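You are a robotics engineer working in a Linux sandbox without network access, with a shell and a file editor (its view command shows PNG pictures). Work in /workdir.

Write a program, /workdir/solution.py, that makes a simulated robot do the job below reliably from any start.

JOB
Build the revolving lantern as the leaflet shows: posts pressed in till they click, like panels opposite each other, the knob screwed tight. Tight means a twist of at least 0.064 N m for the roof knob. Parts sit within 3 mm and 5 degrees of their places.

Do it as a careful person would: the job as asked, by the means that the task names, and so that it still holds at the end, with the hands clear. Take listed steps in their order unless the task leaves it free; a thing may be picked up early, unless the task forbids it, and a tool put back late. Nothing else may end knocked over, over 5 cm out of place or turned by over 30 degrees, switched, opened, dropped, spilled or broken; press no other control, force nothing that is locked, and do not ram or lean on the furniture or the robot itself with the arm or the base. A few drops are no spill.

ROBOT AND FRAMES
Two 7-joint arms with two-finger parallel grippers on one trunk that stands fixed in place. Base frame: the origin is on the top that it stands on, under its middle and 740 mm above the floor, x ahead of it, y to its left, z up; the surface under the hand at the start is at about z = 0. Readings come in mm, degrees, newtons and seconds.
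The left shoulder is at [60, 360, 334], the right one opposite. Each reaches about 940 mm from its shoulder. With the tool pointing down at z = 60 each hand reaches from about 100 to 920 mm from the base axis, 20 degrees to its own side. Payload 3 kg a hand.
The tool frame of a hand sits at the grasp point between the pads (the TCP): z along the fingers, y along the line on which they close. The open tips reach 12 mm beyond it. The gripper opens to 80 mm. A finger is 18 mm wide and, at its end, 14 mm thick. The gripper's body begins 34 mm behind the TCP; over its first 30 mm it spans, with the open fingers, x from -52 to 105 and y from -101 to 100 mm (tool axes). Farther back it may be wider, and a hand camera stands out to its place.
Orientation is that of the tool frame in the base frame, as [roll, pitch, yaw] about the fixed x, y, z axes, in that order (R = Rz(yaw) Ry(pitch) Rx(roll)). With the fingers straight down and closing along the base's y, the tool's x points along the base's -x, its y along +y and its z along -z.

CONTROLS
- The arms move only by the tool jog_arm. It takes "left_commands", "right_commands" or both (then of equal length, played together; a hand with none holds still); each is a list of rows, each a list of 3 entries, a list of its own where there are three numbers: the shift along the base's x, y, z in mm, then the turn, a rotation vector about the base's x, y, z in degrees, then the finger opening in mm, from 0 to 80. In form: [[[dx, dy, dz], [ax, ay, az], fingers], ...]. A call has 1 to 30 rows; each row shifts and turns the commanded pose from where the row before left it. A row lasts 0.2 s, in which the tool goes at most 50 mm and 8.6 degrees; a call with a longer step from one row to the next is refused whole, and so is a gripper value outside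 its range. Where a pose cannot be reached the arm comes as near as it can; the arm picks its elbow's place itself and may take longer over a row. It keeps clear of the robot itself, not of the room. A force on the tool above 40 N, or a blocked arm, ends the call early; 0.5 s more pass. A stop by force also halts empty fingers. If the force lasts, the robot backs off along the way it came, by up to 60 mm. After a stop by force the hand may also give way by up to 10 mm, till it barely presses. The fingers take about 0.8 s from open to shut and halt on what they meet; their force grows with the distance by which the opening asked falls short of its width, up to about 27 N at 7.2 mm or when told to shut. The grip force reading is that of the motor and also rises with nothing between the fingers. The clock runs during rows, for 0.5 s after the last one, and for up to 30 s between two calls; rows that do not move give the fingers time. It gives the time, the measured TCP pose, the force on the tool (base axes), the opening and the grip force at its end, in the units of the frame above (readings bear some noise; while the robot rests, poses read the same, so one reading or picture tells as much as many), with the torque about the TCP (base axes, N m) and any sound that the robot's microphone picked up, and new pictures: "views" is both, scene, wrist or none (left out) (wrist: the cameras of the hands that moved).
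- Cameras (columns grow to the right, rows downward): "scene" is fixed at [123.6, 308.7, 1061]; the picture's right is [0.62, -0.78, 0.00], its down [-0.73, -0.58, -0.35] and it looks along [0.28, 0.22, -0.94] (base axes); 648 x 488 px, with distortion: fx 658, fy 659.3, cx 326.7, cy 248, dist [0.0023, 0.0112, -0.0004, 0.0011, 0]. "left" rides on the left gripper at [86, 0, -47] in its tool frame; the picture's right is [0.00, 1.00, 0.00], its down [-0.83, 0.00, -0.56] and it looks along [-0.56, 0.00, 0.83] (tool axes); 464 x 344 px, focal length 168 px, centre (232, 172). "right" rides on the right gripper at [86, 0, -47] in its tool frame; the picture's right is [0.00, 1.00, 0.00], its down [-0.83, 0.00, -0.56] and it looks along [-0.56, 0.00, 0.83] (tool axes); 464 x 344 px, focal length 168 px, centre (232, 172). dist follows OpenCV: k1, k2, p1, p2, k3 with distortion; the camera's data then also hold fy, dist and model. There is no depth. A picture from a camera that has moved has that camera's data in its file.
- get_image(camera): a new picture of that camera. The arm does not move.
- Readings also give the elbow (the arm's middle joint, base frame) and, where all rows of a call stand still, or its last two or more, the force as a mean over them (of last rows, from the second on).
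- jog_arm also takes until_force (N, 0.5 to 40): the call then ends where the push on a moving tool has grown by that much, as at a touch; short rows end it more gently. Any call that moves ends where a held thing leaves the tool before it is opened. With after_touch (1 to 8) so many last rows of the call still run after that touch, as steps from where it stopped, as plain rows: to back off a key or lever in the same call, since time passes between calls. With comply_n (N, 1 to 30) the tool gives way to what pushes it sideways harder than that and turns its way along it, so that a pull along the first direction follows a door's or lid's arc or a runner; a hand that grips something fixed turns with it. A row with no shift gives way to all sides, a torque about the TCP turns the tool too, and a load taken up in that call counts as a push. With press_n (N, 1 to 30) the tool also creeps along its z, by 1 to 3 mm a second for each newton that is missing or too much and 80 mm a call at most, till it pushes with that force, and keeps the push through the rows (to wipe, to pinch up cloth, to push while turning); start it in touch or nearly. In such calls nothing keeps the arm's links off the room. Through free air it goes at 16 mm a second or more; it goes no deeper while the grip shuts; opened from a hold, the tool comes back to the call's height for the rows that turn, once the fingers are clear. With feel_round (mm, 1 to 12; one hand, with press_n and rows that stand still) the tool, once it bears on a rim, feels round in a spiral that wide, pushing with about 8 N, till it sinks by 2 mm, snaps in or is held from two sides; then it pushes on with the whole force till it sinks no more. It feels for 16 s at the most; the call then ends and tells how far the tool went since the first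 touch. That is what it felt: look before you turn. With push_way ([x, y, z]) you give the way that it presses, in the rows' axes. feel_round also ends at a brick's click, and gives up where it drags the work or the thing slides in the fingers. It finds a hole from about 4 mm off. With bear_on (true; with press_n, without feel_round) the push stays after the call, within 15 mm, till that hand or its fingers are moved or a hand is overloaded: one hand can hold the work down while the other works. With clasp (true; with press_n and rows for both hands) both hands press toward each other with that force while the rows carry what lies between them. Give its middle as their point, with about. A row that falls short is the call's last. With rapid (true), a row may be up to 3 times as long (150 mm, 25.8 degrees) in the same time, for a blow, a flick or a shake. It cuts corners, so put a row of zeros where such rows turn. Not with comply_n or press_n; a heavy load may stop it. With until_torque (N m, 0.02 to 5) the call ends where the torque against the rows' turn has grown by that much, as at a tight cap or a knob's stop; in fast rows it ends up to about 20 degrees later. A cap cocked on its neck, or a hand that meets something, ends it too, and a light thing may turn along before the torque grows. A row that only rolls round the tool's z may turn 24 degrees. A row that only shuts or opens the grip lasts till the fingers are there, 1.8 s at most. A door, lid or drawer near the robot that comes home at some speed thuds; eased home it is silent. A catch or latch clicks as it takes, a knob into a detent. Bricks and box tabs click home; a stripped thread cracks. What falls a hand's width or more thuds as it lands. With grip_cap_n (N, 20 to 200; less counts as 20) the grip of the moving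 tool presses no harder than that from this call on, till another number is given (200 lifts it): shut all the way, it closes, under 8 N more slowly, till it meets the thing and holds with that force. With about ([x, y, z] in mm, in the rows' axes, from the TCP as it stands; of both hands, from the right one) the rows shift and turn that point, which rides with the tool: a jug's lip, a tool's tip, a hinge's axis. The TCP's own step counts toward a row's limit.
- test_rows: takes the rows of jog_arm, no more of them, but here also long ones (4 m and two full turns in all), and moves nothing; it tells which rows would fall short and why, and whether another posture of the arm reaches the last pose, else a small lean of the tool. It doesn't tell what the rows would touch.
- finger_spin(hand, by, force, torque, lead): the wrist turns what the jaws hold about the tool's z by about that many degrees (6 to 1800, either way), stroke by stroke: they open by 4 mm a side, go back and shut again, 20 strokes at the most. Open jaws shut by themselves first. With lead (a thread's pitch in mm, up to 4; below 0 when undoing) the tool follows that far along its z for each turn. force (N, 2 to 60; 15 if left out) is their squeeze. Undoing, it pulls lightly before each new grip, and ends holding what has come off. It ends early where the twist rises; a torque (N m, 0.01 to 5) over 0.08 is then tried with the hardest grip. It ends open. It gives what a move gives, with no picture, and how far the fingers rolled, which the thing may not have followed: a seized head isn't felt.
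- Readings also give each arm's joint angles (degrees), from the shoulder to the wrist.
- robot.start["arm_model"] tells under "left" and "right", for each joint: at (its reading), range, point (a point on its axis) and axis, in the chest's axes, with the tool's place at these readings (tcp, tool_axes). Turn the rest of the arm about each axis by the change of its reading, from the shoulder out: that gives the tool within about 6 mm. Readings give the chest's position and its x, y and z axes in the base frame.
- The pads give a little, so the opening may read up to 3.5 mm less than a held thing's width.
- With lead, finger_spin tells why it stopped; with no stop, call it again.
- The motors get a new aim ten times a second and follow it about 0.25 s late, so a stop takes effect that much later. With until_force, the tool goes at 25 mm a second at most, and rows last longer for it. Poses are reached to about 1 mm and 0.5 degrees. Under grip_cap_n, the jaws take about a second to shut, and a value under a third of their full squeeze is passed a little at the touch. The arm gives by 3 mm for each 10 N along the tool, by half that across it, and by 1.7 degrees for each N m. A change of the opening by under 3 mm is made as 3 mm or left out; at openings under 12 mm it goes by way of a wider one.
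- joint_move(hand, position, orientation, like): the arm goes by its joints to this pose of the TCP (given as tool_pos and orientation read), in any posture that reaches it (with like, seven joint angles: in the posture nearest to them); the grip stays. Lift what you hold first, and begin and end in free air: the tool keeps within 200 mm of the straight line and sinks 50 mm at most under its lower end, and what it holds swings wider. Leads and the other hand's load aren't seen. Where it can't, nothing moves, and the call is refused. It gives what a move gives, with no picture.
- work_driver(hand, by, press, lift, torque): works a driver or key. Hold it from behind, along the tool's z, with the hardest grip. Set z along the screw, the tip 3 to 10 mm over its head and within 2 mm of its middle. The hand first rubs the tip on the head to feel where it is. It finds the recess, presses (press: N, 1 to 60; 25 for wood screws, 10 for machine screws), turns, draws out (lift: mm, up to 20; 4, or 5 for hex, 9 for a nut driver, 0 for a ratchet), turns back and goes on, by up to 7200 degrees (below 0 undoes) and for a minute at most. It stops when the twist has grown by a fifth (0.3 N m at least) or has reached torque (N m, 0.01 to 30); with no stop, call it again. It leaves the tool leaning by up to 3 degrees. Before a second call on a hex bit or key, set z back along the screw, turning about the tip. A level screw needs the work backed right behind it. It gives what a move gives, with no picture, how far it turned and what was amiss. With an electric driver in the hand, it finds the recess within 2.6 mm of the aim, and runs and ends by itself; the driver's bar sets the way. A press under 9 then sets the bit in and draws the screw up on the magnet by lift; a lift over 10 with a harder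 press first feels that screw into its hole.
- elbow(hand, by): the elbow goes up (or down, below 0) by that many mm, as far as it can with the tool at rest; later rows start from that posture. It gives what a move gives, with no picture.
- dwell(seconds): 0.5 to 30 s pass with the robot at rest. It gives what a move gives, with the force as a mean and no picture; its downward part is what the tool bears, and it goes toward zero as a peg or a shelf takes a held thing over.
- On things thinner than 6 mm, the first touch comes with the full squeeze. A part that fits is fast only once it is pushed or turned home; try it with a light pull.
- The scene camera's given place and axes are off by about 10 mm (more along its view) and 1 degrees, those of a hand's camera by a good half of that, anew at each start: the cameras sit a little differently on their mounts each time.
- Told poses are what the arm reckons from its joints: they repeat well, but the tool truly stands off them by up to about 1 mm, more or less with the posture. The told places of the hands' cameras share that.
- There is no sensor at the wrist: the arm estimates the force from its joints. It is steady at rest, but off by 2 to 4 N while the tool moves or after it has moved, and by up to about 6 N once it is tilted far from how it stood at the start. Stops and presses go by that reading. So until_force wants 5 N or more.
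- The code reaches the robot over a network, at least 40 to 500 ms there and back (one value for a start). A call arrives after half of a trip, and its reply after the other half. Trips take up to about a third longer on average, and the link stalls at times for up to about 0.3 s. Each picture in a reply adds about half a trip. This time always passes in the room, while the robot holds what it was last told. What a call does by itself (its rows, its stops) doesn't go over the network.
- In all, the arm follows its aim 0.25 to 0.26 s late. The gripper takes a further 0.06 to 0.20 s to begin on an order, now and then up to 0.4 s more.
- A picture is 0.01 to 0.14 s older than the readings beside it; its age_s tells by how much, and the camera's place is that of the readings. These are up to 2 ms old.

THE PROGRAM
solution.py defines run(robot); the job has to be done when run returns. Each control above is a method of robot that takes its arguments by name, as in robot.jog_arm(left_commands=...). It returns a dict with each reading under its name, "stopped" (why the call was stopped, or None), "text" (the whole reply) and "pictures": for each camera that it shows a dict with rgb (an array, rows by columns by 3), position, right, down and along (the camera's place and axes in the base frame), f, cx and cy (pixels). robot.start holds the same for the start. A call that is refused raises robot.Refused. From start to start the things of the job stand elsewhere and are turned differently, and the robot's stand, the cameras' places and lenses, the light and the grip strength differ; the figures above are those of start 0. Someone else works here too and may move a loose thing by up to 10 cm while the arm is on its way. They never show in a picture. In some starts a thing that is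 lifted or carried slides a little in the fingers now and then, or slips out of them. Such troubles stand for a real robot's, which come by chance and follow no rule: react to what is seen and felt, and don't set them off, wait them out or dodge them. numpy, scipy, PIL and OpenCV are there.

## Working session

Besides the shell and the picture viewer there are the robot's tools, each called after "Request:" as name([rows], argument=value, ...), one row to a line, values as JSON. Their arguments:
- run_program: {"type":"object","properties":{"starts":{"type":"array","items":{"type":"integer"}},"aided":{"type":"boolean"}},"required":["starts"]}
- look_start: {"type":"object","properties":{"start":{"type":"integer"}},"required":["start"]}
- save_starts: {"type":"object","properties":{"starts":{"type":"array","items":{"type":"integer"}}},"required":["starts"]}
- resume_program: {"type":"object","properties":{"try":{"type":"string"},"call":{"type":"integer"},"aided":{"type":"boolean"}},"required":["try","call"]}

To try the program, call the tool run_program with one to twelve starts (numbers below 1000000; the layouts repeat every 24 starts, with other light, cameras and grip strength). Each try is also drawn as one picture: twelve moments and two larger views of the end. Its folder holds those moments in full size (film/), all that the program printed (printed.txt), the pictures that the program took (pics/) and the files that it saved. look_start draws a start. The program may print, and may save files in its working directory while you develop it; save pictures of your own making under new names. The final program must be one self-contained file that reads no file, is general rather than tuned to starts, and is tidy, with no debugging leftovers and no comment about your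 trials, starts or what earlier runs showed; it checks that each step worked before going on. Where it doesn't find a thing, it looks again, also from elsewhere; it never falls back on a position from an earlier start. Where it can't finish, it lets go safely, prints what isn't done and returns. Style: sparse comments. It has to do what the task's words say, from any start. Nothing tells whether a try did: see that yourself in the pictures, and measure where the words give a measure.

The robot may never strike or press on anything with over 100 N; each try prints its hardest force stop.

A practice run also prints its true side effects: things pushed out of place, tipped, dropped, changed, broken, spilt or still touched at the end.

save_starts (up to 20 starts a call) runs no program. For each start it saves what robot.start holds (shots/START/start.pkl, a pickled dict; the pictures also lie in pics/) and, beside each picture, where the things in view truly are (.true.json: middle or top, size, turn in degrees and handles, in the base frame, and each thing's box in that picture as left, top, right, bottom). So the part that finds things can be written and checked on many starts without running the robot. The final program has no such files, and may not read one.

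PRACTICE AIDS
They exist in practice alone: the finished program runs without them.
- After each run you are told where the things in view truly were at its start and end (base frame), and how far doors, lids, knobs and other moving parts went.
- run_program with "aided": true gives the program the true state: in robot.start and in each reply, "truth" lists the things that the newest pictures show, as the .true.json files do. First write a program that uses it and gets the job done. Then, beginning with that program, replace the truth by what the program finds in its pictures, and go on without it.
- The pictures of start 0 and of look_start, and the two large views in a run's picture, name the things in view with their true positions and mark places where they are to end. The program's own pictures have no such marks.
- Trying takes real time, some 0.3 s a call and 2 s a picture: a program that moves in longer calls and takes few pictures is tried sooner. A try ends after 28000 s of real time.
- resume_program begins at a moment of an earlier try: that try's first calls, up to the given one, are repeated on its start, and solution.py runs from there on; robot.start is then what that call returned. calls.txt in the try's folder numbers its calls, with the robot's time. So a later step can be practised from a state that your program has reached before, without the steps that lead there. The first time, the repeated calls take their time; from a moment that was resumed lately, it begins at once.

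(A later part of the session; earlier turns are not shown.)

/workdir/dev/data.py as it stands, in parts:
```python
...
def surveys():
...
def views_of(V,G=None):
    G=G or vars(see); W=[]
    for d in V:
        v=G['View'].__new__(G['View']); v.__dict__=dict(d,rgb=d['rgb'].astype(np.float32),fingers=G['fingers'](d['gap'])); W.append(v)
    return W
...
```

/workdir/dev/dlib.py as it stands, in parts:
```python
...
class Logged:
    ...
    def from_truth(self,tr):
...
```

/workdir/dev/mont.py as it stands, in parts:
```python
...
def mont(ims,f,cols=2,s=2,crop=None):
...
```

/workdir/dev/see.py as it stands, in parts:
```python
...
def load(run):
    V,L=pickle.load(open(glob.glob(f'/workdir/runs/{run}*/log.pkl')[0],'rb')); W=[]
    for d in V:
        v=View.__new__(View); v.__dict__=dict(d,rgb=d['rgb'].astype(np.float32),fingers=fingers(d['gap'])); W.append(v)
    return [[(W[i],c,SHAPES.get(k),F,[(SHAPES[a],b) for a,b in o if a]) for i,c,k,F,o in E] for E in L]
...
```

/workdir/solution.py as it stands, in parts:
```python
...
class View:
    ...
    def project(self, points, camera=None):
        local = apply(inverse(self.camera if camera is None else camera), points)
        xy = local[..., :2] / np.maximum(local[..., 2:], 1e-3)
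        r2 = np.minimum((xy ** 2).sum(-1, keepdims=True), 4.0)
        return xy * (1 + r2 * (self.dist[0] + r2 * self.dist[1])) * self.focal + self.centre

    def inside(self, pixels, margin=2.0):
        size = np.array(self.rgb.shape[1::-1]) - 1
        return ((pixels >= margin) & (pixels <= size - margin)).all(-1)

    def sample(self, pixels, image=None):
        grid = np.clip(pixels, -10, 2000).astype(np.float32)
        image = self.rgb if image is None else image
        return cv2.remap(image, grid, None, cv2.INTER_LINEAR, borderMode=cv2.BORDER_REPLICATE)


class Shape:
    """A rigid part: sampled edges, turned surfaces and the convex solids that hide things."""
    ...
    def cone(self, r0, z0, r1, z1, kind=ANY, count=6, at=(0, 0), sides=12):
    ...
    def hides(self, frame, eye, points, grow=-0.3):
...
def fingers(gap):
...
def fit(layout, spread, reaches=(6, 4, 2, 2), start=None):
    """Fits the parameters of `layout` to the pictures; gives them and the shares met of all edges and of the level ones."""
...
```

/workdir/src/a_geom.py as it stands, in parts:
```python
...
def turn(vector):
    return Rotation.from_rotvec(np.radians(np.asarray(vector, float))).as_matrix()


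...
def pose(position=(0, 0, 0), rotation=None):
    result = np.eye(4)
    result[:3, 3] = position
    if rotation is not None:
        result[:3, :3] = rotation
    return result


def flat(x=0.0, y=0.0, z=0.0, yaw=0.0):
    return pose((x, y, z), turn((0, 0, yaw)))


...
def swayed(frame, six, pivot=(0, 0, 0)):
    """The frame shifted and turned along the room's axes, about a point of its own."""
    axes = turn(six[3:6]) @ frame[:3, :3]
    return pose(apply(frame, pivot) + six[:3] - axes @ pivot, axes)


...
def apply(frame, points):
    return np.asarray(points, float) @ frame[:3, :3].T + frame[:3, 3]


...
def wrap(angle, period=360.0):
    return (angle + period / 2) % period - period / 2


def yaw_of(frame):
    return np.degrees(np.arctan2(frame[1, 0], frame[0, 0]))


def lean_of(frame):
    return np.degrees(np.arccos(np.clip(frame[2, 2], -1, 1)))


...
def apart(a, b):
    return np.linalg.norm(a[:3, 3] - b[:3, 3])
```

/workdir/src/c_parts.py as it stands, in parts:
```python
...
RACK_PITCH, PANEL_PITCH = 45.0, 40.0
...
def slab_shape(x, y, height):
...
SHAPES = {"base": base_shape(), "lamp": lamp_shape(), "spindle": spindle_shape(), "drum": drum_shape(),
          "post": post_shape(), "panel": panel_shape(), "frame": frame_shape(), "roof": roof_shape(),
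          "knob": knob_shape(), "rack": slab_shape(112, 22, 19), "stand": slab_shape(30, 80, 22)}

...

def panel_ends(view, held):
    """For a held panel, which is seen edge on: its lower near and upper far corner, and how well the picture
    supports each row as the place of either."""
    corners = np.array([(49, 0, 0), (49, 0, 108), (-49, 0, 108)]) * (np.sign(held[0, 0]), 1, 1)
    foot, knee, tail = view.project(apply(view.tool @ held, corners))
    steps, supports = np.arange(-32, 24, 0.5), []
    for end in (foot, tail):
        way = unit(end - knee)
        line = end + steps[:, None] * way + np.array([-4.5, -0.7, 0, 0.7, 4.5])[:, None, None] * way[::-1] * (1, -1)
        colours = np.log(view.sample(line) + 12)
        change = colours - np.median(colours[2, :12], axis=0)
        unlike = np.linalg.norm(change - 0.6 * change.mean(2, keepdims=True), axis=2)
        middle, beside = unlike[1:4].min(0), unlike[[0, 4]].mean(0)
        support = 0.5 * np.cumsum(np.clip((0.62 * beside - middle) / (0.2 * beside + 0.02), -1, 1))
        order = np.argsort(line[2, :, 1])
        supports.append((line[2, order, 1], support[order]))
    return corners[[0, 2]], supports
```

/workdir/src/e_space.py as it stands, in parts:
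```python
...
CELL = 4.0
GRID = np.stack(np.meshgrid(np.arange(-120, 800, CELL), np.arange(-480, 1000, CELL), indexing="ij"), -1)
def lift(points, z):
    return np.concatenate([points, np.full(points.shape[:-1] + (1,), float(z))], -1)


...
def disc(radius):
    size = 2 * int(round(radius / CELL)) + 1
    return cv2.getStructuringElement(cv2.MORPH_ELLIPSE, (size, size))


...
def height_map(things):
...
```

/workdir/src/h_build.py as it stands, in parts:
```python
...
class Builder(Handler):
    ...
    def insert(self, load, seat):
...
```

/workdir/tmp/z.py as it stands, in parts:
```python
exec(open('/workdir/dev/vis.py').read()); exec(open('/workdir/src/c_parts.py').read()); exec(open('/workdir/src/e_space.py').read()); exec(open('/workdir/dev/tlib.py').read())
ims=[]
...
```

```bash
cd /workdir && cat > tmp/c1.py <<'E'
import sys; sys.path.insert(0,'/workdir/dev')
from data import *
exec(open('/workdir/dev/dlib.py').read())
def feat(rgb):
    L=np.log(rgb+8); return np.stack([L[...,0]-L[...,1],L[...,1]-L[...,2],L.mean(-1)],-1)
def table_ref(v):
    F=feat(cv2.blur(v.rgb,(3,3))).reshape(-1,3); m=np.array([0.16,0.30,4.85])
    for w in (1.5,1,1,.7,.7):
        k=np.exp(-0.5*(((F-m)/(w*np.array([.06,.08,.3])))**2).sum(1)); m=k@F/k.sum()
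    return m,k.mean()
S={}
seen=set()
class D(Logged): pass
for name,(V,T) in surveys().items():
    st=name.split('_')[1]
    if st in seen: continue
    seen.add(st)
    d=D(); d.clutter=np.zeros(GRID.shape[:2],np.float32); d.from_truth(T)
    W=views_of(V); print(name,*['%s/%.2f'%(table_ref(v)[0].round(2),table_ref(v)[1]) for v in W])
    for v in W:
        ref=table_ref(v)[0]; F=(feat(v.rgb)-ref).astype(np.float32); eye=v.camera[:3,3]
        def add(key,t,P):
            P=apply(t.frame,P) if t else P; px=v.project(P); ok=v.inside(px)&~v.fingers.hides(v.tool,eye,P,3)
            for o in d.things:
                if o is not t: ok&=~o.shape.hides(o.frame,eye,P,3)
            if ok.any(): S.setdefault(key,[]).append(v.sample(px[ok][None],F)[0])
        g=lambda xs,ys,zs: np.array(list(itertools.product(xs,ys,zs)),float)
        for t in d.things:
            if t.kind=='base': add('base',t,g([-40,-30,30,40],[-40,0,40],[22]))
            if t.kind=='frame': add('frame',t,g([-54,54],[-30,0,30],[11]))
            if t.kind=='roof': add('roof',t,g([-45,45],[-20,0,20],[23]))
            if t.kind=='lamp': add('lamp',t,g([-9,9],[-9,9],[22]))
            if t.kind=='drum': add('drumtop',t,g([-10,10],[-10,10],[53]))
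            if t.kind=='knob': add('knob',t,g([0],[0],[4,8,12]))
            if t.kind=='post': add('post',t,g([0],[0],[40,70,100]))
            if t.kind=='panel': add(t.colour,t,g([-40,-30,30,40],[0],[80,95]))
            if t.kind=='rack': add('rack',t,g([-68,-22,22,68],[-15,15],[19]))
            if t.kind=='stand': add('stand',t,g([-15,15],[-70,70],[22]))
        P=lift(GRID[::5,::5][(d.area>0)[::5,::5]&(cv2.dilate(d.clutter,disc(40))[::5,::5]==0)],0); add('table',None,P)
        for t in T:
            if t['name']=='lantern leaflet': add('leaflet',None,apply(flat(*t['centre'][:2],0,t['yaw']),[(x,-97+z/1.9,z) for x in range(-190,200,20) for z in range(10,260,20)]))
for k,a in S.items():
    a=np.vstack(a); print('%-8s'%k,len(a),*[np.percentile(a[:,i],[5,25,50,75,95]) for i in range(3)])
E
python3 tmp/c1.py
```

```text
007_start2 [0.18 0.31 4.82]/0.09 [0.18 0.31 5.06]/0.17 [0.18 0.31 4.95]/0.30 [0.21 0.31 5.  ]/0.26 [0.21 0.31 4.99]/0.33
010_start17 [0.16 0.32 4.87]/0.07 [0.15 0.32 4.95]/0.14 [0.15 0.32 5.07]/0.28 [0.16 0.32 4.88]/0.26 [0.16 0.32 4.88]/0.33
011_start41 [0.17 0.35 4.91]/0.07 [0.16 0.35 4.95]/0.14 [0.16 0.34 5.04]/0.27 [0.17 0.32 4.97]/0.26 [0.17 0.32 4.99]/0.33
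012_start20 [0.15 0.29 4.66]/0.06 [0.14 0.29 4.81]/0.14 [0.14 0.29 4.81]/0.29 [0.12 0.28 4.9 ]/0.26 [0.12 0.28 4.88]/0.31
012_start23 [0.16 0.32 4.84]/0.08 [0.16 0.32 5.02]/0.18 [0.16 0.32 4.96]/0.31 [0.2  0.36 4.73]/0.26 [0.2  0.36 4.85]/0.31
012_start6 [0.2  0.33 4.92]/0.09 [0.2  0.33 4.95]/0.14 [0.19 0.33 4.93]/0.26 [0.17 0.31 4.84]/0.25 [0.17 0.32 4.84]/0.33
014_start12 [0.13 0.28 4.88]/0.22 [0.13 0.29 4.84]/0.25 [0.13 0.28 4.84]/0.30 [0.1  0.27 4.9 ]/0.26 [0.1  0.27 4.97]/0.30
014_start3 [0.14 0.29 4.85]/0.12 [0.15 0.3  4.93]/0.16 [0.14 0.3  4.9 ]/0.28 [0.16 0.32 4.92]/0.25 [0.16 0.32 4.87]/0.31
014_start30 [0.2  0.35 4.78]/0.09 [0.19 0.35 4.95]/0.14 [0.19 0.35 4.82]/0.30 [0.18 0.33 4.9 ]/0.24 [0.18 0.33 4.93]/0.32
015_start14 [0.14 0.3  4.98]/0.23 [0.15 0.31 4.89]/0.25 [0.14 0.3  4.97]/0.31 [0.12 0.28 4.81]/0.26 [0.12 0.28 4.86]/0.29
017_start22 [0.15 0.31 4.83]/0.07 [0.14 0.31 4.94]/0.15 [0.14 0.3  4.95]/0.28 [0.15 0.32 4.8 ]/0.23 [0.15 0.32 4.81]/0.29
017_start8 [0.15 0.31 4.92]/0.18 [0.16 0.32 4.9 ]/0.21 [0.16 0.32 4.95]/0.29 [0.1  0.28 4.88]/0.26 [0.1  0.28 4.83]/0.32
red      541 [0.48 0.64 0.8  0.97 1.23] [-0.24 -0.06  0.07  0.22  0.45] [-1.36 -1.09 -0.86 -0.64 -0.4 ]
yellow   495 [0.09 0.17 0.21 0.25 0.33] [0.52 0.99 1.15 1.3  1.54] [-1.1  -0.87 -0.76 -0.64 -0.43]
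lamp     151 [-0.15 -0.13 -0.11 -0.08 -0.04] [-0.26 -0.24 -0.22 -0.18 -0.12] [-0.01  0.2   0.29  0.38  0.51]
post     473 [0.06 0.09 0.11 0.13 0.25] [0.18 0.23 0.28 0.34 0.7 ] [-1.51 -0.82 -0.7  -0.58 -0.34]
rack     291 [0.01 0.02 0.03 0.05 0.07] [-0.12 -0.1  -0.08 -0.05 -0.01] [-0.69 -0.57 -0.5  -0.4  -0.3 ]
stand    65 [0.03 0.07 0.11 0.13 0.22] [-0.14 -0.1  -0.06 -0.01  0.06] [-1.1  -0.99 -0.82 -0.69 -0.62]
table    9370 [-0.02 -0.01  0.    0.02  0.04] [-0.04 -0.02 -0.    0.01  0.04] [-0.31 -0.12 -0.01  0.08  0.17]
leaflet  4620 [-0.41 -0.16 -0.15 -0.14  0.17] [-0.27 -0.26 -0.25 -0.23  0.01] [-0.83 -0.09  0.25  0.34  0.43]
base     498 [0.29 0.42 0.54 0.6  0.65] [-0.32 -0.3  -0.29 -0.28 -0.26] [-0.63 -0.58 -0.49 -0.39 -0.25]
frame    270 [0.23 0.37 0.5  0.62 0.77] [-0.32 -0.3  -0.29 -0.27 -0.21] [-0.84 -0.66 -0.56 -0.42 -0.24]
roof     234 [-0.77 -0.7  -0.66 -0.55 -0.49] [-0.12 -0.08 -0.02  0.01  0.06] [-0.46 -0.35 -0.29 -0.19 -0.06]
knob     111 [-0.04  0.02  0.05  0.09  0.24] [0.44 0.55 0.65 0.81 1.46] [-0.99 -0.42 -0.14  0.08  0.24]
drumtop  145 [0.74 0.84 0.87 0.9  0.92] [-0.27 -0.25 -0.24 -0.23 -0.07] [-0.45 -0.41 -0.37 -0.31 -0.27]
```

```bash
cd /workdir && cat > src/f_find.py <<'E'


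# ---------------------------------------------------------------- finding things by their colours

WOOD, CRIMSON, JADE, PALE, GOLD, WALNUT, YELLOW, PAINT = range(8)


def ramp(values, zero, one):
    return np.clip((values - zero) / (one - zero), 0, 1)


def tints(view):
    """How well each pixel has each colour, judged against the table's wood."""
    log = np.log(cv2.GaussianBlur(view.rgb, (3, 3), 0.6) + 8)
    features = np.dstack([log[..., 0] - log[..., 1], log[..., 1] - log[..., 2], log.mean(2)])
    wood = np.array([0.16, 0.31, 4.9])
    for width in (1.5, 1.0, 1.0, 0.7):
        weight = np.exp(-0.5 * (((features - wood) / (0.06 * width, 0.08 * width, 0.3 * width)) ** 2).sum(2)) + 1e-12
        wood = np.tensordot(weight, features, 2) / weight.sum()
    red, warm, light = np.moveaxis(features - wood, 2, 0)
    crimson = ramp(red - 0.6 * np.maximum(warm, 0), 0.1, 0.24)
    yellow = ramp(warm - red, 0.3, 0.5)
    return np.dstack([ramp(np.hypot(red, warm), 0.11, 0.06) * ramp(light, -0.5, -0.35), crimson, ramp(red, -0.25, -0.42),
                      ramp(warm, -0.08, -0.16) * ramp(np.abs(red + 0.13), 0.16, 0.1) * ramp(light, -0.35, -0.05),
                      ramp(warm - np.abs(red - 0.08), 0.05, 0.2), ramp(np.hypot(red - 0.07, warm + 0.07), 0.17, 0.1) * ramp(light, -0.25, -0.42),
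                      yellow, np.maximum(crimson, yellow)]).astype(np.float32)


def circle(radius, z, count=12):
    return np.array([turn((0, 0, 360 * k / count)) @ (radius, 0, z) for k in range(count)])


def square(half, z):
    return np.array([turn((0, 0, yaw)) @ (half, t * half, z) for yaw in range(0, 360, 90) for t in (-0.7, -0.25, 0.25, 0.7)])


def lattice(xs, ys, zs):
    return np.array(list(itertools.product(xs, ys, zs)), float)


POST_SLOTS, SPINDLE_SLOT = RACK_PITCH * np.arange(-1, 3), -2 * RACK_PITCH
PANEL_SLOTS = PANEL_PITCH * np.arange(-1.5, 2)

# Points of a resting thing with the colour they should show (or should not, below 0), and the yaws to try.
MARKS = {
    "base": ([(square(61, 22), CRIMSON, 1), (square(24, 22), CRIMSON, 1), (square(82, 11), CRIMSON, -1.2)], range(0, 90, 6)),
    "frame": ([(square(61, 11), CRIMSON, 1), (square(47, 11), CRIMSON, 1), (square(24, 3), CRIMSON, -1.5),
               (square(78, 5), CRIMSON, -1)], range(0, 90, 6)),
    "roof": ([(square(58, 18), JADE, 1), (square(30, 30), JADE, 1), (square(78, 15), JADE, -1.2)], range(0, 90, 6)),
    "rack": ([(lattice(POST_SLOTS, [0], [40, 70, 100, 120]), GOLD, 1.5), (lattice([SPINDLE_SLOT], [0], [33, 40, 90]), GOLD, 0.3),
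              (lattice([-104, -68, -22, 22, 68, 104], [-14, 14], [19]), WALNUT, 0.8),
              (lattice(POST_SLOTS, [-20, 20], [120]), GOLD, -0.5), (lattice([-90, 135], [0], [125, 135]), GOLD, -0.3)], range(0, 360, 6)),
    "stand": ([(lattice([-42, 0, 42], PANEL_SLOTS, [106]), PAINT, 1), (lattice([-42, 42], PANEL_SLOTS, [15, 60]), PAINT, 0.6),
               (lattice([-60, 60], PANEL_SLOTS, [110]), PAINT, -0.5), (lattice([-35, 0, 35], [-74, 74], [118]), PAINT, -0.5)], range(0, 180, 6)),
    "drum": ([(circle(15, 53), CRIMSON, 1), (circle(36, 52), CRIMSON, -1), (circle(27, 30), PALE, 0.3), (circle(44, 0), WOOD, 0.7)], [0]),
    "lamp": ([(circle(12, 22), PALE, 1), (circle(29, 12), PALE, -1), (circle(32, 0), WOOD, 0.6)], [0]),
    "knob": ([(circle(5, 13, 6), YELLOW, 1), (circle(30, 13), GOLD, -1), (circle(30, 0), WOOD, 0.5)], [0])}


def robot_shape(shoulders):
    shape = Shape()
    shape.cone(52, 0, 52, 600, count=0)
    for shoulder in shoulders:
        shape.cone(82, 0, 74, 420, count=0, at=shoulder[:2])
    return shape


class Survey:
    """Several views of the table, in which what is known already is covered up."""

    def __init__(self, views):
        self.views, self.tints = views, [tints(view) for view in views]
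        self.ends, self.open = [], []
        for view in views:
            rows, columns = np.mgrid[1:view.rgb.shape[0] + 2:3, 1:view.rgb.shape[1] + 2:3]
            rays = lift((np.dstack([columns, rows]) - view.centre) / view.focal, 1) @ view.camera[:3, :3].T
            eye = view.camera[:3, 3]
            self.ends.append((eye + rays * eye[2] / np.maximum(-rays[..., 2:], 0.1)).reshape(-1, 3))
            self.open.append(~view.fingers.hides(view.tool, eye, self.ends[-1], 3).reshape(rows.shape))

    def cover(self, shape, frame, grow=3.0):
        for view, ends, clear in zip(self.views, self.ends, self.open):
            clear &= ~shape.hides(frame, view.camera[:3, 3], ends, grow).reshape(clear.shape)

    def read(self, points, colours):
        """For each view, how well the points show the colours, and whether they can be seen at all."""
        for view, tint, clear in zip(self.views, self.tints, self.open):
            pixels = view.project(points)
            column, row = np.moveaxis(np.clip(pixels + 0.5, 0, np.array(tint.shape[1::-1]) - 1).astype(int), -1, 0)
            seen = view.inside(pixels, 1) & clear[row // 3, column // 3]
            yield tint[row, column, colours] * seen, seen

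    def shown(self, points, colours):
        values, seen = zip(*self.read(points, colours))
        return np.sum(values, 0) / (np.sum(seen, 0) + 0.15)

    def spot(self, marks, yaws, region, count=3):
        """The likeliest few frames for a thing with these marks, each with its score."""
        points = np.vstack([points for points, _, _ in marks])
        colours, weights = np.array([(colour, weight / len(points)) for points, colour, weight in marks for _ in points]).T
        colours, weights = colours.astype(int), weights / weights[weights > 0].sum()
        core, colour, _ = marks[0]
        reach = np.linalg.norm(core[:, :2], axis=1).min()
        near = np.zeros(region.shape, np.float32)
        near[region] = self.shown(lift(GRID[region], core[0, 2]), colour)
        places = lift(GRID[region & (cv2.dilate(near, disc(reach)) > 0.45)], 0)
        if not len(places):
            return []
        scores, turned = np.full(len(places), -1.0), np.zeros(len(places))
        for yaw in yaws:
            marked = points @ turn((0, 0, yaw)).T
            likely = np.flatnonzero(self.shown(places[:, None] + marked[:len(core):3], colour).mean(1) > 0.3)
            score = self.shown(places[likely, None] + marked, colours) @ weights
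            better = score > scores[likely]
            scores[likely[better]], turned[likely[better]] = score[better], yaw
        found = []
        while len(found) < count and scores.max() > 0.2:
            k = scores.argmax()
            found.append((scores[k], flat(*places[k], turned[k])))
            scores[np.linalg.norm(places - places[k], axis=1) < 18] = -1
        return found

    def ground(self):
        """Which cells belong to the table, and how high the things on it that are not covered up can be."""
        def wooden(points):
            return np.max([value for value, _ in self.read(points, WOOD)], 0) > 0.6

        floor = lift(GRID, 0)
        bare = cv2.morphologyEx(wooden(floor).astype(np.uint8), cv2.MORPH_OPEN, disc(8))
        _, labels, stats, _ = cv2.connectedComponentsWithStats(cv2.dilate(bare, disc(16)))
        table = np.zeros_like(bare)
        if bare.any():
            main = (labels == 1 + stats[1:, cv2.CC_STAT_AREA].argmax()) & (bare > 0)
            cv2.fillConvexPoly(table, cv2.convexHull(np.argwhere(main)[:, ::-1].astype(np.int32)), 1)
        seen = np.any([seen for _, seen in self.read(floor, WOOD)], 0)
        taken = cv2.morphologyEx((seen & (bare == 0)).astype(np.uint8) & cv2.erode(table, disc(16)), cv2.MORPH_OPEN, disc(8)) > 0
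        levels = np.arange(10, 280, 10)
        clear = np.array([wooden(lift(GRID[taken], z)) for z in levels])
        heights = np.zeros(taken.shape, np.float32)
        heights[taken] = np.where(clear.any(0), levels[clear.argmax(0)], levels[-1])
        heights = cv2.dilate(heights, disc(4)) * taken
        leaflet = cv2.blur(self.shown(floor, PALE).astype(np.float32) * taken, (15, 15)) > 0.3 * cv2.blur(taken.astype(np.float32), (15, 15))
        depth = np.cumsum(taken, 0)
        depth -= np.maximum.accumulate(depth * ~taken, 0)
        return table > 0, np.where(leaflet, np.minimum(heights, 1.9 * CELL * depth), heights).astype(np.float32)
E
cat > tmp/d1.py <<'E'
import sys; sys.path.insert(0,'/workdir/dev')
from data import *
exec(open('/workdir/dev/dlib.py').read())
class D(Logged): pass
seen=set(); ims=[]
for name,(V,T) in surveys().items():
    st=name.split('_')[1]
    if st in seen or (sys.argv[1:] and st[5:] not in sys.argv[1:]): continue
    seen.add(st)
    d=D(); d.clutter=np.zeros(GRID.shape[:2],np.float32); d.from_truth(T)
    t0=time.time(); S=Survey(views_of(V)); S.cover(robot_shape([(60,360),(60,-360)]),np.eye(4)); print(name)
    region=np.ones(GRID.shape[:2],bool); o=[]
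    for k,(marks,yaws) in MARKS.items():
        t=[t for t in d.things if t.kind==k][0]; c=apply(t.frame,(0,0,14)) if k=='knob' else t.place
        F=S.spot(marks,yaws,region)
        per={'rack':360,'stand':180,'base':90,'frame':90,'roof':90}.get(k)
        o.append(k+' '+' '.join('%.2f/%.0f%s'%(s,np.hypot(*(f[:2,3]-c[:2])),'/%.0f'%wrap(yaw_of(f)-yaw_of(t.frame),per) if per and i==0 else '') for i,(s,f) in enumerate(F)))
        for u in d.things:
            if u.kind in {'rack':('rack','post','spindle'),'stand':('stand','panel')}.get(k,(k,)): S.cover(u.shape,u.frame)
    print('  ',' | '.join(o),'%.0fs'%(time.time()-t0))
    table,h=S.ground()
    im=np.dstack([table*60+0*h,d.clutter*0.9,h*0.9]).astype(np.uint8); im[height_map([(t.shape,t.frame) for t in d.things])>0]=(255,255,255)
    ims.append((st,im[::-1,::-1]))
mont(ims,'/workdir/tmp/a.png',4,1.2)
E
python3 tmp/d1.py
```

```text
007_start2
   base 0.96/2/-3 0.73/18 0.71/21 | frame 0.94/5/0 0.43/16 0.38/16 | roof 0.91/2/-3 0.68/23 0.68/18 | rack 0.71/5/0 0.61/45 0.55/48 | stand 0.70/3/0 0.63/29 0.62/445 | drum 0.75/5 0.43/1094 0.43/23 | lamp 0.79/865 0.79/5 0.63/885 | knob 0.93/1 0.71/290 0.64/271 29s
010_start17
   base 0.95/2/-4 0.72/21 0.71/18 | frame 0.92/2/3 0.41/18 0.41/19 | roof 0.92/1/-1 0.68/26 0.66/25 | rack 0.72/4/-6 0.60/46 0.54/42 | stand 0.68/3/2 0.68/498 0.65/495 | drum 0.78/3 0.43/18 0.43/328 | lamp 0.89/3 0.74/874 0.63/553 | knob 0.92/3 0.71/275 0.68/295 29s
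011_start41
   base 0.96/2/2 0.72/21 0.72/20 | frame 0.93/2/3 0.42/19 0.38/18 | roof 0.93/1/-1 0.68/20 0.67/23 | rack 0.73/4/0 0.59/50 0.55/42 | stand 0.70/3/2 0.63/456 0.62/751 | drum 0.79/3 0.47/325 0.46/18 | lamp 0.88/5 0.73/874 0.65/760 | knob 0.93/3 0.71/276 0.64/295 27s
012_start20
   base 0.94/2/1 0.70/20 0.70/20 | frame 0.95/2/2 0.42/18 0.39/19 | roof 0.93/0/-3 0.67/22 0.66/22 | rack 0.77/6/-5 0.62/44 0.59/44 | stand 0.65/514/-58 0.64/519 0.64/702 | drum 0.72/3 0.45/173 0.44/454 | lamp 0.86/1 0.72/918 0.65/794 | knob 0.92/2 0.70/452 0.67/480 28s
012_start23
   base 0.95/2/-2 0.71/23 0.70/18 | frame 0.89/1/0 0.37/19 0.35/20 | roof 0.89/0/2 0.65/25 0.65/20 | rack 0.74/4/-1 0.59/41 0.56/67 | stand 0.69/4/-2 0.65/539 0.63/538 | drum 0.79/6 0.57/163 0.50/14 | lamp 0.85/5 0.73/921 0.64/802 | knob 0.94/2 0.70/435 0.67/421 27s
012_start6
   base 0.96/3/1 0.73/23 0.71/18 | frame 0.95/1/-4 0.39/19 0.38/20 | roof 0.94/2/0 0.68/18 0.66/24 | rack 0.72/3/-5 0.60/44 0.55/42 | stand 0.68/2/2 0.67/494 0.65/481 | drum 0.76/0 0.48/618 0.42/605 | lamp 0.86/3 0.73/845 0.63/733 | knob 0.91/4 0.71/556 0.69/571 29s
014_start12
   base 0.95/2/2 0.71/18 0.69/23 | frame 0.96/4/3 0.48/16 0.43/17 | roof 0.92/1/3 0.67/20 0.66/22 | rack 0.72/6/1 0.64/39 0.55/49 | stand 0.79/6/1 0.62/40 0.61/249 | drum 0.75/7 0.55/521 0.50/13 | lamp 0.92/6 0.75/855 0.62/573 | knob 0.90/5 0.72/614 0.67/628 24s
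014_start3
   base 0.95/1/-3 0.72/20 0.71/20 | frame 0.96/2/0 0.45/18 0.40/20 | roof 0.93/3/0 0.69/21 0.68/19 | rack 0.76/1/5 0.63/45 0.57/48 | stand 0.69/4/4 0.62/25 0.62/395 | drum 0.80/3 0.53/501 0.48/483 | lamp 0.87/4 0.75/871 0.64/166 | knob 0.78/1 0.71/432 0.66/450 26s
014_start30
   base 0.96/3/1 0.72/18 0.72/22 | frame 0.95/1/-4 0.40/19 0.38/19 | roof 0.91/2/0 0.67/18 0.65/24 | rack 0.72/6/-5 0.61/48 0.56/42 | stand 0.70/524/20 0.68/515 0.68/2 | drum 0.75/4 0.48/238 0.44/624 | lamp 0.86/3 0.69/844 0.64/733 | knob 0.90/2 0.71/564 0.67/584 29s
015_start14
   base 0.96/2/-2 0.71/18 0.70/21 | frame 0.96/4/-1 0.49/16 0.41/20 | roof 0.94/0/-2 0.68/22 0.68/20 | rack 0.73/6/-1 0.65/40 0.61/41 | stand 0.68/3/0 0.62/226 0.61/33 | drum 0.77/4 0.54/426 0.49/436 | lamp 0.89/1 0.74/893 0.61/789 | knob 0.92/6 0.71/357 0.66/337 22s
017_start22
   base 0.94/5/0 0.75/19 0.70/15 | frame 0.91/1/1 0.39/19 0.36/20 | roof 0.93/2/1 0.67/20 0.66/20 | rack 0.76/4/-3 0.62/40 0.57/44 | stand 0.81/3/-1 0.64/603 0.64/26 | drum 0.76/3 0.48/127 0.43/222 | lamp 0.87/4 0.65/723 0.57/275 | knob 0.92/5 0.68/611 0.66/631 28s
017_start8
   base 0.95/5/1 0.72/17 0.69/23 | frame 0.96/1/1 0.42/19 0.41/19 | roof 0.91/1/-1 0.67/21 0.66/668 | rack 0.70/2/-2 0.56/38 0.55/42 | stand 0.72/2/3 0.63/340 0.61/368 | drum 0.77/3 0.59/523 0.46/470 | lamp 0.87/3 0.76/799 0.70/817 | knob 0.91/7 0.71/698 0.63/718 21s
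```

View /workdir/tmp/a.png

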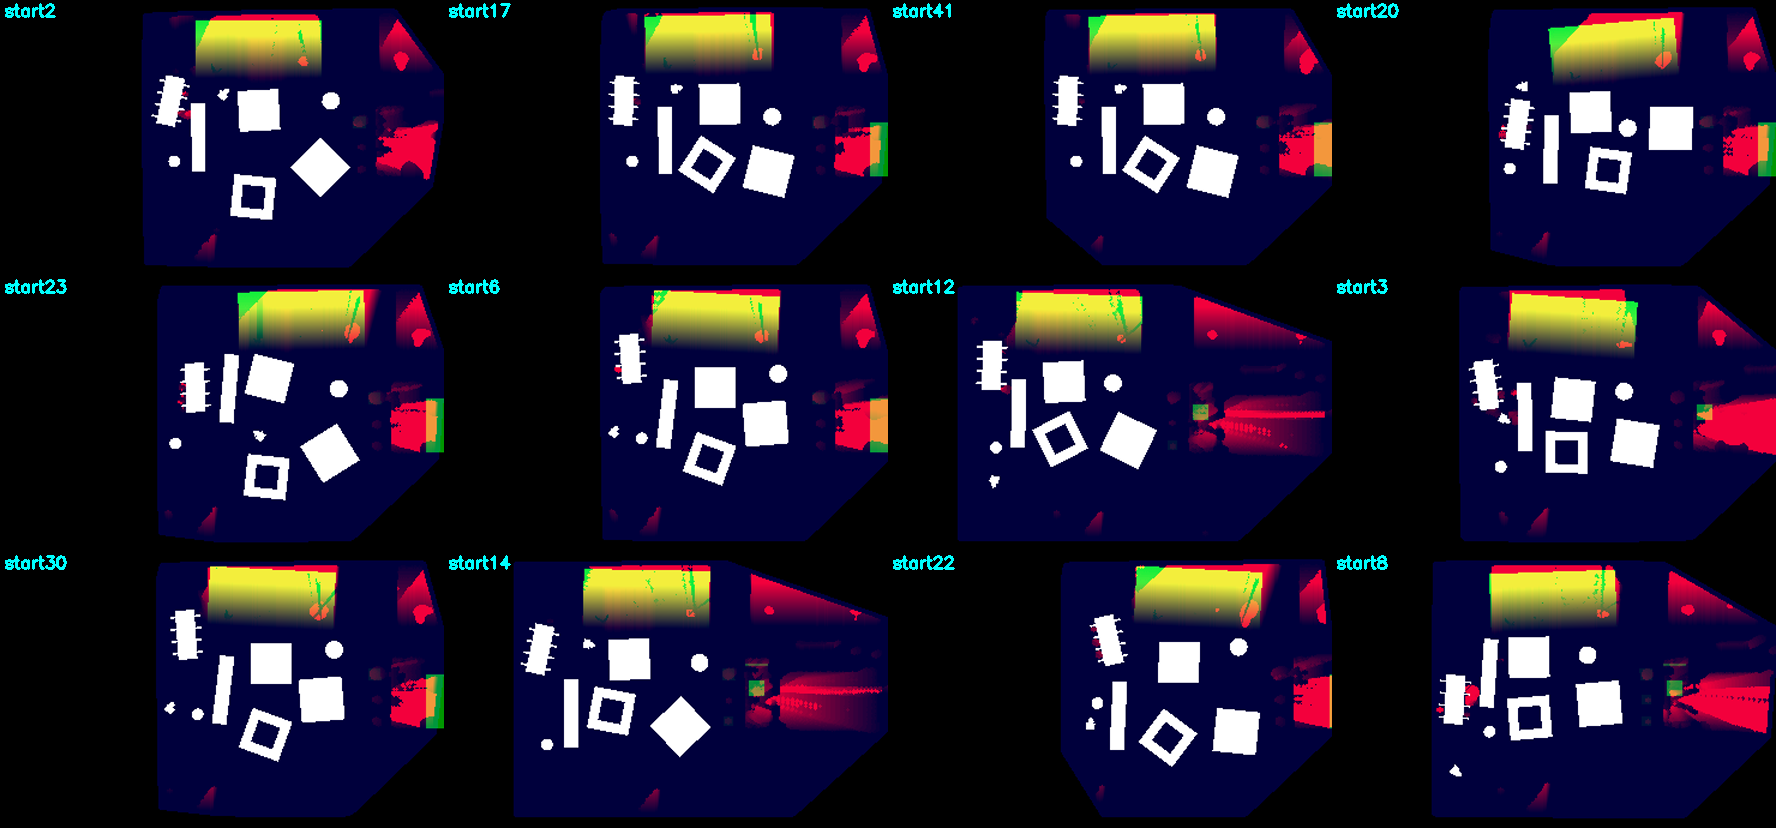

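```bash
cd /workdir && python3 - <<'E'
import re
p='src/f_find.py'; s=open(p).read()
s=s.replace('''               (lattice([-60, 60], PANEL_SLOTS, [110]), PAINT, -0.5), (lattice([-35, 0, 35], [-74, 74], [118]), PAINT, -0.5)], range(0, 180, 6)),''',
'''               (lattice([-42, 42], PANEL_SLOTS[:2], [104]), CRIMSON, 0.4), (lattice([-42, 42], PANEL_SLOTS[2:], [104]), YELLOW, 0.4),
               (lattice([-60, 60], PANEL_SLOTS, [110]), PAINT, -0.7), (lattice([-35, 0, 35], [-74, 74], [118]), PAINT, -0.7)], range(0, 360, 6)),''')
s=s.replace('''        places = lift(GRID[region & (cv2.dilate(near, disc(reach)) > 0.45)], 0)
''','''        stride = 1 if reach < 20 and len(yaws) == 1 else 2
        places = lift(GRID[::stride, ::stride][(region & (cv2.dilate(near, disc(reach)) > 0.45))[::stride, ::stride]], 0)
''')
s=s.replace('''    def __init__(self, views):
        self.views, self.tints = views, [tints(view) for view in views]''','''    def __init__(self, views, known=(), load=None):
        self.views, self.tints, self.known = views, [tints(view) for view in views], []''')
s=s.replace('''            self.open.append(~view.fingers.hides(view.tool, eye, self.ends[-1], 3).reshape(rows.shape))

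    def cover(self, shape, frame, grow=3.0):
        for view, ends, clear in zip(self.views, self.ends, self.open):
            clear &= ~shape.hides(frame, view.camera[:3, 3], ends, grow).reshape(clear.shape)
''','''            hidden = view.fingers.hides(view.tool, eye, self.ends[-1], 3)
            if load:
                hidden |= load.thing.shape.hides(view.tool @ load.held, eye, self.ends[-1], 3)
            self.open.append(~hidden.reshape(rows.shape))
        for shape, frame in known:
            self.cover(shape, frame)

    def cover(self, shape, frame):
        self.known.append((shape, frame))
        for view, ends, clear in zip(self.views, self.ends, self.open):
            clear &= ~shape.hides(frame, view.camera[:3, 3], ends, 3).reshape(clear.shape)
''')
a=s.index('    def ground(self):')
s=s[:a]+'''    def locate(self, kind, region, contents=()):
        """The frame of the best match for that kind of thing, with its contents (shape, seat), or None."""
        results = []
        candidates = self.spot(*MARKS[kind], region)
        for score, frame in candidates:
            if score < max(0.45, candidates[0][0] - 0.15):
                break
            views = [view for view in self.views if view.inside(view.project(frame[:3, 3]), 8)]
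            others = [(shape, where) for shape, where in self.known if apart(where, frame) < 300 or not where[:3, 3].any()]
            if kind == "knob":
                rests = [(frame @ flat(yaw=yaw) @ LYING, (0, 0, 12)) for yaw in range(0, 360, 30)] + [(frame, (0, 0, 0))]
            else:
                rests = [(frame, (0, 0, 0))]
            for rest, pivot in rests:
                share, fitted = refine_group([(SHAPES[kind], np.eye(4)), *contents], rest, views, others, pivot)
                results.append((score + share, fitted, score, share))
        self.last = sorted([r[2:] for r in results], key=sum)[::-1]
        return max(results, key=lambda entry: entry[0])[1] if results else None

    def yellowness(self, panel, others):
        points, total = apply(panel, lattice(range(-42, 43, 12), [0], [80, 92, 104])), []
        for view, tint in zip(self.views, self.tints):
            pixels = view.project(points)
            seen = view.inside(pixels) & ~np.any([shape.hides(frame, view.camera[:3, 3], points, 2) for shape, frame in others], 0)
            total += list(view.sample(pixels[None], tint[..., YELLOW] - tint[..., CRIMSON])[0, seen])
        return np.mean(total) if total else 0.0

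    def wooden(self, points):
        return np.max([value for value, _ in self.read(points, WOOD)], 0) > 0.6

    def table(self):
        bare = cv2.morphologyEx(self.wooden(lift(GRID, 0)).astype(np.uint8), cv2.MORPH_OPEN, disc(8))
        _, labels, stats, _ = cv2.connectedComponentsWithStats(cv2.dilate(bare, disc(16)))
        table = np.zeros_like(bare)
        if bare.any():
            main = (labels == 1 + stats[1:, cv2.CC_STAT_AREA].argmax()) & (bare > 0)
            cv2.fillConvexPoly(table, cv2.convexHull(np.argwhere(main)[:, ::-1].astype(np.int32)), 1)
        return table

    def clutter(self, table):
        """How high the things on the table that are not covered up can be; a leaflet slopes back from its foot."""
        floor = lift(GRID, 0)
        bare = cv2.morphologyEx(self.wooden(floor).astype(np.uint8), cv2.MORPH_OPEN, disc(8)) > 0
        seen = np.any([seen for _, seen in self.read(floor, WOOD)], 0)
        kit = cv2.dilate(height_map(self.known), disc(28)) > 0
        taken = cv2.morphologyEx((seen & ~bare & ~kit) * cv2.erode(table, disc(16)), cv2.MORPH_OPEN, disc(8)) > 0
        levels = np.arange(10, 280, 10)
        clear = np.array([self.wooden(lift(GRID[taken], z)) for z in levels])
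        heights = np.zeros(taken.shape, np.float32)
        heights[taken] = np.where(clear.any(0), levels[clear.argmax(0)], levels[-1])
        heights = cv2.dilate(heights, disc(4)) * taken
        leaflet = cv2.blur((self.shown(floor, PALE) - 0.3) * taken, (15, 15)) > 0
        depth = np.cumsum(taken, 0)
        depth -= np.maximum.accumulate(depth * ~taken, 0)
        return np.where(leaflet, np.minimum(heights, 1.9 * CELL * depth), heights).astype(np.float32)
'''
s=s.replace('''PANEL_SLOTS = PANEL_PITCH * np.arange(-1.5, 2)
''','''PANEL_SLOTS = PANEL_PITCH * np.arange(-1.5, 2)
CONTENTS = {"rack": [("spindle", flat(SPINDLE_SLOT, 0, 4))] + [("post", flat(x, 0, 6)) for x in POST_SLOTS],
            "stand": [("panel", flat(0, y, 5)) for y in PANEL_SLOTS]}
LYING = pose((0, 0, 13), turn((0, 92, 0))) @ flat(z=-12)
''')
open(p,'w').write(s)
p='src/c_parts.py'; s=open(p).read()
s=s.replace('slab_shape(30, 80, 22)','slab_shape(40, 75, 22)')
s=s.replace('''def panel_ends(''','''def refine_group(parts, frame, views, others, pivot=(0, 0, 0), shift=5.0, reaches=(5, 3, 2, 2)):
    """Fits parts (shape, seat) that move as one on the table; gives the share of edges met and their frame."""
    hiders = [others + [(shape, frame @ seat) for shape, seat in parts[:k] + parts[k + 1:]] for k in range(len(parts))]

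    def layout(x):
        where = swayed(frame, x, pivot)
        return [(view, view.camera, shape, where @ seat, hider) for view in views for (shape, seat), hider in zip(parts, hiders)]

    x, share, _ = fit(layout, (shift, shift, 0.5, 0.05, 0.05, 12 if any(pivot) else shift), reaches)
    return share, swayed(frame, x, pivot)


def panel_ends(''')
open(p,'w').write(s)
E
cat > tmp/d1.py <<'E'
import sys; sys.path.insert(0,'/workdir/dev')
from data import *
exec(open('/workdir/dev/dlib.py').read())
class D(Logged): pass
seen=set(); ims=[]
raw='raw' in sys.argv; want=[a for a in sys.argv[1:] if a!='raw']
for name,(V,T) in surveys().items():
    st=name.split('_')[1]
    if st in seen or (want and st[5:] not in want): continue
    seen.add(st)
    d=D(); d.clutter=np.zeros(GRID.shape[:2],np.float32); d.from_truth(T)
    W=views_of(V)
    if raw:
        for v in W: v.camera=v.told
    t0=time.time(); S=Survey(W,[(robot_shape([(60,360),(60,-360)]),np.eye(4))]); table=S.table(); o=[]
    for k in MARKS:
        t=[t for t in d.things if t.kind==k][0]; pv=(0,0,14*(k=='knob')); c=apply(t.frame,pv)
        C=[(SHAPES[a],b) for a,b in CONTENTS.get(k,[])]
        f=S.locate(k,table>0,C)
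        if f is None: o.append(k+' NONE'); continue
        per={'rack':360,'stand':180,'base':90,'frame':90,'roof':90}.get(k)
        hd=lambda F: np.degrees(np.arctan2(F[1,2],F[0,2]))
        o.append('%s %.1f%s (%s)'%(k,np.hypot(*(apply(f,pv)-c)[:2]),'/%.0f'%wrap(yaw_of(f)-yaw_of(t.frame),per) if per else '/%.0f,%.0f'%(wrap(hd(f)-hd(t.frame)),lean_of(f)) if k=='knob' else '',' '.join('%.2f+%.2f'%r for r in S.last[:1+(k in('rack','stand'))])))
        if k=='stand': o.append(str(np.round([S.yellowness(f@b,[(a2,f@b2) for a2,b2 in C if b2 is not b]) for a,b in C],1)))
        for a,b in [(SHAPES[k],np.eye(4))]+C: S.cover(a,f@b)
    h=S.clutter(table)
    print(st,' | '.join(o),'%.0fs'%(time.time()-t0),flush=True)
    im=np.dstack([table*60+0*h,d.clutter*0.9,h*0.9]).astype(np.uint8); im[height_map(S.known[1:])>0]=(255,255,255)
    ims.append((st,im[::-1,::-1]))
mont(ims,'/workdir/tmp/b.png' if raw else '/workdir/tmp/a.png',4,1.0)
E
(python3 tmp/d1.py raw > tmp/o1 2>&1 &) ; python3 tmp/d1.py; sleep 5; echo; cat tmp/o1
```

```text
start2 base 0.8/1 (0.96+0.50) | frame 2.0/0 (0.94+0.67) | roof 2.3/1 (0.90+0.67) | rack 1.1/-0 (0.70+0.37 0.59+0.45) | stand 0.8/1 (0.69+0.72 0.55+0.34) | [-0.8 -0.9  0.9  0.9] | drum 5.3 (0.75+0.52) | lamp 0.5 (0.78+0.46) | knob 2.0/137,92 (0.93+0.52) 9s
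start17 base 1.0/-1 (0.92+0.84) | frame 0.2/0 (0.92+0.52) | roof 0.2/-0 (0.90+0.62) | rack 1.1/-1 (0.72+0.43 0.60+0.41) | stand 1.8/-0 (0.69+0.55) | [-0.8 -0.8  0.9  1. ] | drum 0.8 (0.78+0.68) | lamp 0.4 (0.88+0.23) | knob 9.1/-175,92 (0.92+0.57) 8s
start41 base 0.5/-0 (0.94+0.93) | frame 0.3/0 (0.93+0.94) | roof 0.6/-0 (0.92+0.91) | rack 0.4/-0 (0.73+0.81 0.59+0.73) | stand 2.1/-0 (0.71+0.76) | [-0.7 -0.9  0.9  1. ] | drum 0.7 (0.79+0.63) | lamp 0.7 (0.88+0.91) | knob 0.2/-5,92 (0.93+0.85) 8s
start20 base 1.0/1 (0.93+0.87) | frame 0.7/0 (0.93+0.93) | roof 0.9/0 (0.93+0.79) | rack 0.8/-0 (0.77+0.58 0.63+0.52) | stand 1.8/-1 (0.63+0.70 0.48+0.43) | [-0.9 -0.7  0.6  0.9] | drum 1.2 (0.72+0.74) | lamp 0.4 (0.86+0.40) | knob 0.8/12,92 (0.92+0.58) 9s
start23 base 1.1/-0 (0.95+0.94) | frame 0.9/0 (0.89+0.93) | roof 0.9/0 (0.85+0.87) | rack 0.8/-0 (0.67+0.62 0.59+0.51) | stand 0.6/-0 (0.70+0.50 0.62+0.37) | [-0.8 -0.8  0.9  1. ] | drum 1.1 (0.79+0.77) | lamp 0.5 (0.85+0.58) | knob 0.8/1,92 (0.94+0.81) 9s
start6 base 0.3/0 (0.96+0.55) | frame 1.1/1 (0.94+0.87) | roof 0.6/-0 (0.90+0.78) | rack 0.4/1 (0.70+0.70 0.58+0.42) | stand 1.2/1 (0.67+0.67) | [-1. -1.  1.  1.] | drum 0.8 (0.76+0.71) | lamp 1.1 (0.87+0.84) | knob 0.7/-5,92 (0.91+0.79) 9s
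start12 base 0.5/0 (0.94+0.96) | frame 0.4/0 (0.94+0.94) | roof 0.7/0 (0.89+0.90) | rack 0.3/-0 (0.72+0.72 0.58+0.39) | stand 1.5/0 (0.79+0.74) | [-1. -1.  1.  1.] | drum 0.3 (0.75+0.80) | lamp 0.2 (0.92+0.91) | knob 0.8/10,92 (0.90+0.88) 9s
start3 base 1.5/1 (0.94+0.82) | frame 1.0/-0 (0.96+0.81) | roof 0.7/0 (0.93+0.80) | rack 0.9/1 (0.77+0.43) | stand 1.5/1 (0.65+0.72 0.52+0.40) | [-0.9 -0.9  1.   1. ] | drum 1.3 (0.80+0.70) | lamp 1.1 (0.87+0.51) | knob 2.4/22,92 (0.78+0.55) 10s
start30 base 0.9/-0 (0.96+0.93) | frame 1.1/0 (0.95+0.89) | roof 2.1/-0 (0.89+0.86) | rack 2.2/-1 (0.72+0.40 0.61+0.43) | stand 1.3/1 (0.63+0.53 0.51+0.40) | [-1. -1.  1.  1.] | drum 1.9 (0.75+0.71) | lamp 1.9 (0.86+0.67) | knob 0.8/-2,92 (0.90+0.55) 9s
start14 base 0.5/-0 (0.95+0.94) | frame 0.3/0 (0.94+0.94) | roof 0.2/-1 (0.91+0.91) | rack 0.8/-0 (0.72+0.78 0.58+0.57) | stand 1.9/-0 (0.62+0.71 0.53+0.32) | [-1.  -1.   0.9  1. ] | drum 0.9 (0.77+0.77) | lamp 0.9 (0.89+0.97) | knob 0.3/4,92 (0.92+0.81) 10s
start22 base 0.9/1 (0.93+0.93) | frame 0.7/0 (0.91+0.92) | roof 0.6/1 (0.91+0.90) | rack 0.7/0 (0.75+0.71 0.61+0.66) | stand 1.5/-0 (0.83+0.76) | [-0.8 -0.8  0.9  1. ] | drum 1.7 (0.76+0.76) | lamp 0.9 (0.87+0.52) | knob 0.7/-12,92 (0.92+0.89) 8s
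start8 base 0.2/0 (0.95+0.90) | frame 0.7/0 (0.96+0.87) | roof 1.7/-0 (0.87+0.83) | rack 2.2/-1 (0.66+0.60 0.54+0.52) | stand 2.4/-1 (0.65+0.70 0.51+0.34) | [-1.  -1.   0.9  0.8] | drum 1.8 (0.77+0.70) | lamp 1.3 (0.87+0.84) | knob 1.1/6,92 (0.91+0.78) 8s

start2 base 6.7/-0 (0.89+0.28) | frame 8.4/-0 (0.84+0.20) | roof 4.7/0 (0.86+0.39) | rack 1.5/-1 (0.64+0.43 0.56+0.35) | stand 4.3/1 (0.71+0.58) | [-0.8 -0.8  0.8  1. ] | drum 7.4 (0.72+0.57) | lamp 4.0 (0.70+0.32) | knob 6.5/-147,92 (0.90+0.54) 9s
start17 base 3.7/-0 (0.93+0.80) | frame 4.3/1 (0.87+0.54) | roof 4.8/-0 (0.88+0.31) | rack 6.1/1 (0.73+0.42) | stand 5.6/-0 (0.60+0.37 0.48+0.38) | [-0.7 -0.8  0.9  1. ] | drum 6.2 (0.77+0.52) | lamp 5.7 (0.88+0.36) | knob 3.4/-10,92 (0.92+0.46) 8s
start41 base 2.7/0 (0.89+0.41) | frame 3.6/1 (0.89+0.54) | roof 2.9/-0 (0.86+0.49) | rack 4.4/-0 (0.65+0.50 0.57+0.43) | stand 2.7/-0 (0.63+0.56 0.51+0.38) | [-0.7 -0.8  0.9  0.9] | drum 3.5 (0.77+0.39) | lamp 3.0 (0.88+0.42) | knob 5.4/5,92 (0.90+0.62) 9s
start20 base 5.4/-0 (0.89+0.34) | frame 7.0/0 (0.89+0.48) | roof 7.7/0 (0.85+0.34) | rack 5.2/-1 (0.71+0.47 0.59+0.46) | stand 2.7/-1 (0.51+0.54 0.50+0.42) | [-0.9 -0.6  0.5  0.8] | drum 4.5 (0.71+0.40) | lamp 898.4 (0.74+0.16) | knob 6.5/29,92 (0.86+0.43) 9s
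start23 base 8.3/-0 (0.95+0.45) | frame 4.7/0 (0.86+0.59) | roof 2.8/1 (0.87+0.19) | rack 2.9/0 (0.68+0.37 0.56+0.35) | stand 2.4/0 (0.68+0.44 0.58+0.35) | [-0.7 -0.8  0.9  1. ] | drum 10.9 (0.77+0.45) | lamp 1.4 (0.85+0.33) | knob 6.7/4,92 (0.94+0.55) 9s
start6 base 6.0/1 (0.88+0.18) | frame 7.6/1 (0.71+0.19) | roof 6.1/0 (0.85+0.32) | rack 4.2/-175 (0.58+0.32 0.50+0.32) | stand 19.0/9 (0.55+0.49 0.49+0.42) | [-0.8 -0.8  0.7  0.6] | drum 2.4 (0.74+0.54) | lamp 7.2 (0.75+0.21) | knob 2.7/93,92 (0.68+0.37) 10s
start12 base 1.7/0 (0.91+0.47) | frame 2.2/0 (0.89+0.43) | roof 3.2/-0 (0.89+0.28) | rack 46.9/180 (0.63+0.57 0.73+0.42) | stand 5.2/-0 (0.77+0.76) | [-1. -1.  1.  1.] | drum 2.9 (0.74+0.42) | lamp 4.5 (0.90+0.89) | knob 4.3/-161,0 (0.88+0.59) 9s
start3 base 5.0/0 (0.87+0.31) | frame 6.2/-0 (0.80+0.28) | roof 1.6/-0 (0.78+0.37) | rack 8.1/2 (0.63+0.49 0.58+0.33) | stand 9.5/7 (0.57+0.45 0.48+0.47) | [-0.7 -0.9  0.7  0.8] | drum 5.3 (0.74+0.41) | lamp 864.4 (0.70+0.23) | knob 11.4/39,92 (0.71+0.35) 11s
start30 base 7.2/-0 (0.96+0.73) | frame 6.0/-0 (0.94+0.62) | roof 7.8/-1 (0.88+0.45) | rack 6.8/0 (0.72+0.43 0.59+0.35) | stand 7.2/-0 (0.67+0.59) | [-1.  -1.   0.9  0.9] | drum 9.2 (0.75+0.47) | lamp 6.3 (0.83+0.30) | knob 3.7/-10,92 (0.89+0.49) 9s
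start14 base 8.2/0 (0.94+0.45) | frame 4.4/1 (0.91+0.18) | roof 1.7/0 (0.89+0.34) | rack 3.1/2 (0.74+0.48) | stand 1.9/-0 (0.61+0.69 0.54+0.32) | [-0.9 -1.   0.9  0.9] | drum 1.9 (0.74+0.39) | lamp 2.4 (0.86+0.58) | knob 5.1/115,0 (0.90+0.56) 9s
start22 base 7.5/1 (0.91+0.35) | frame 2.2/0 (0.83+0.83) | roof 3.4/1 (0.81+0.44) | rack 2.3/0 (0.67+0.48 0.61+0.40) | stand 3.4/-0 (0.64+0.51) | [-0.8 -0.6  0.9  0.8] | drum 8.2 (0.69+0.38) | lamp 3.2 (0.89+0.48) | knob 4.2/-10,92 (0.94+0.54) 8s
start8 base 6.0/0 (0.92+0.63) | frame 1.5/0 (0.92+0.52) | roof 2.7/-1 (0.85+0.40) | rack 4.9/-1 (0.63+0.42 0.50+0.37) | stand 2.6/-1 (0.70+0.34) | [-1.  -1.   0.9  0.8] | drum 4.0 (0.77+0.37) | lamp 2.8 (0.83+0.33) | knob 2.6/52,92 (0.92+0.47) 7s
```

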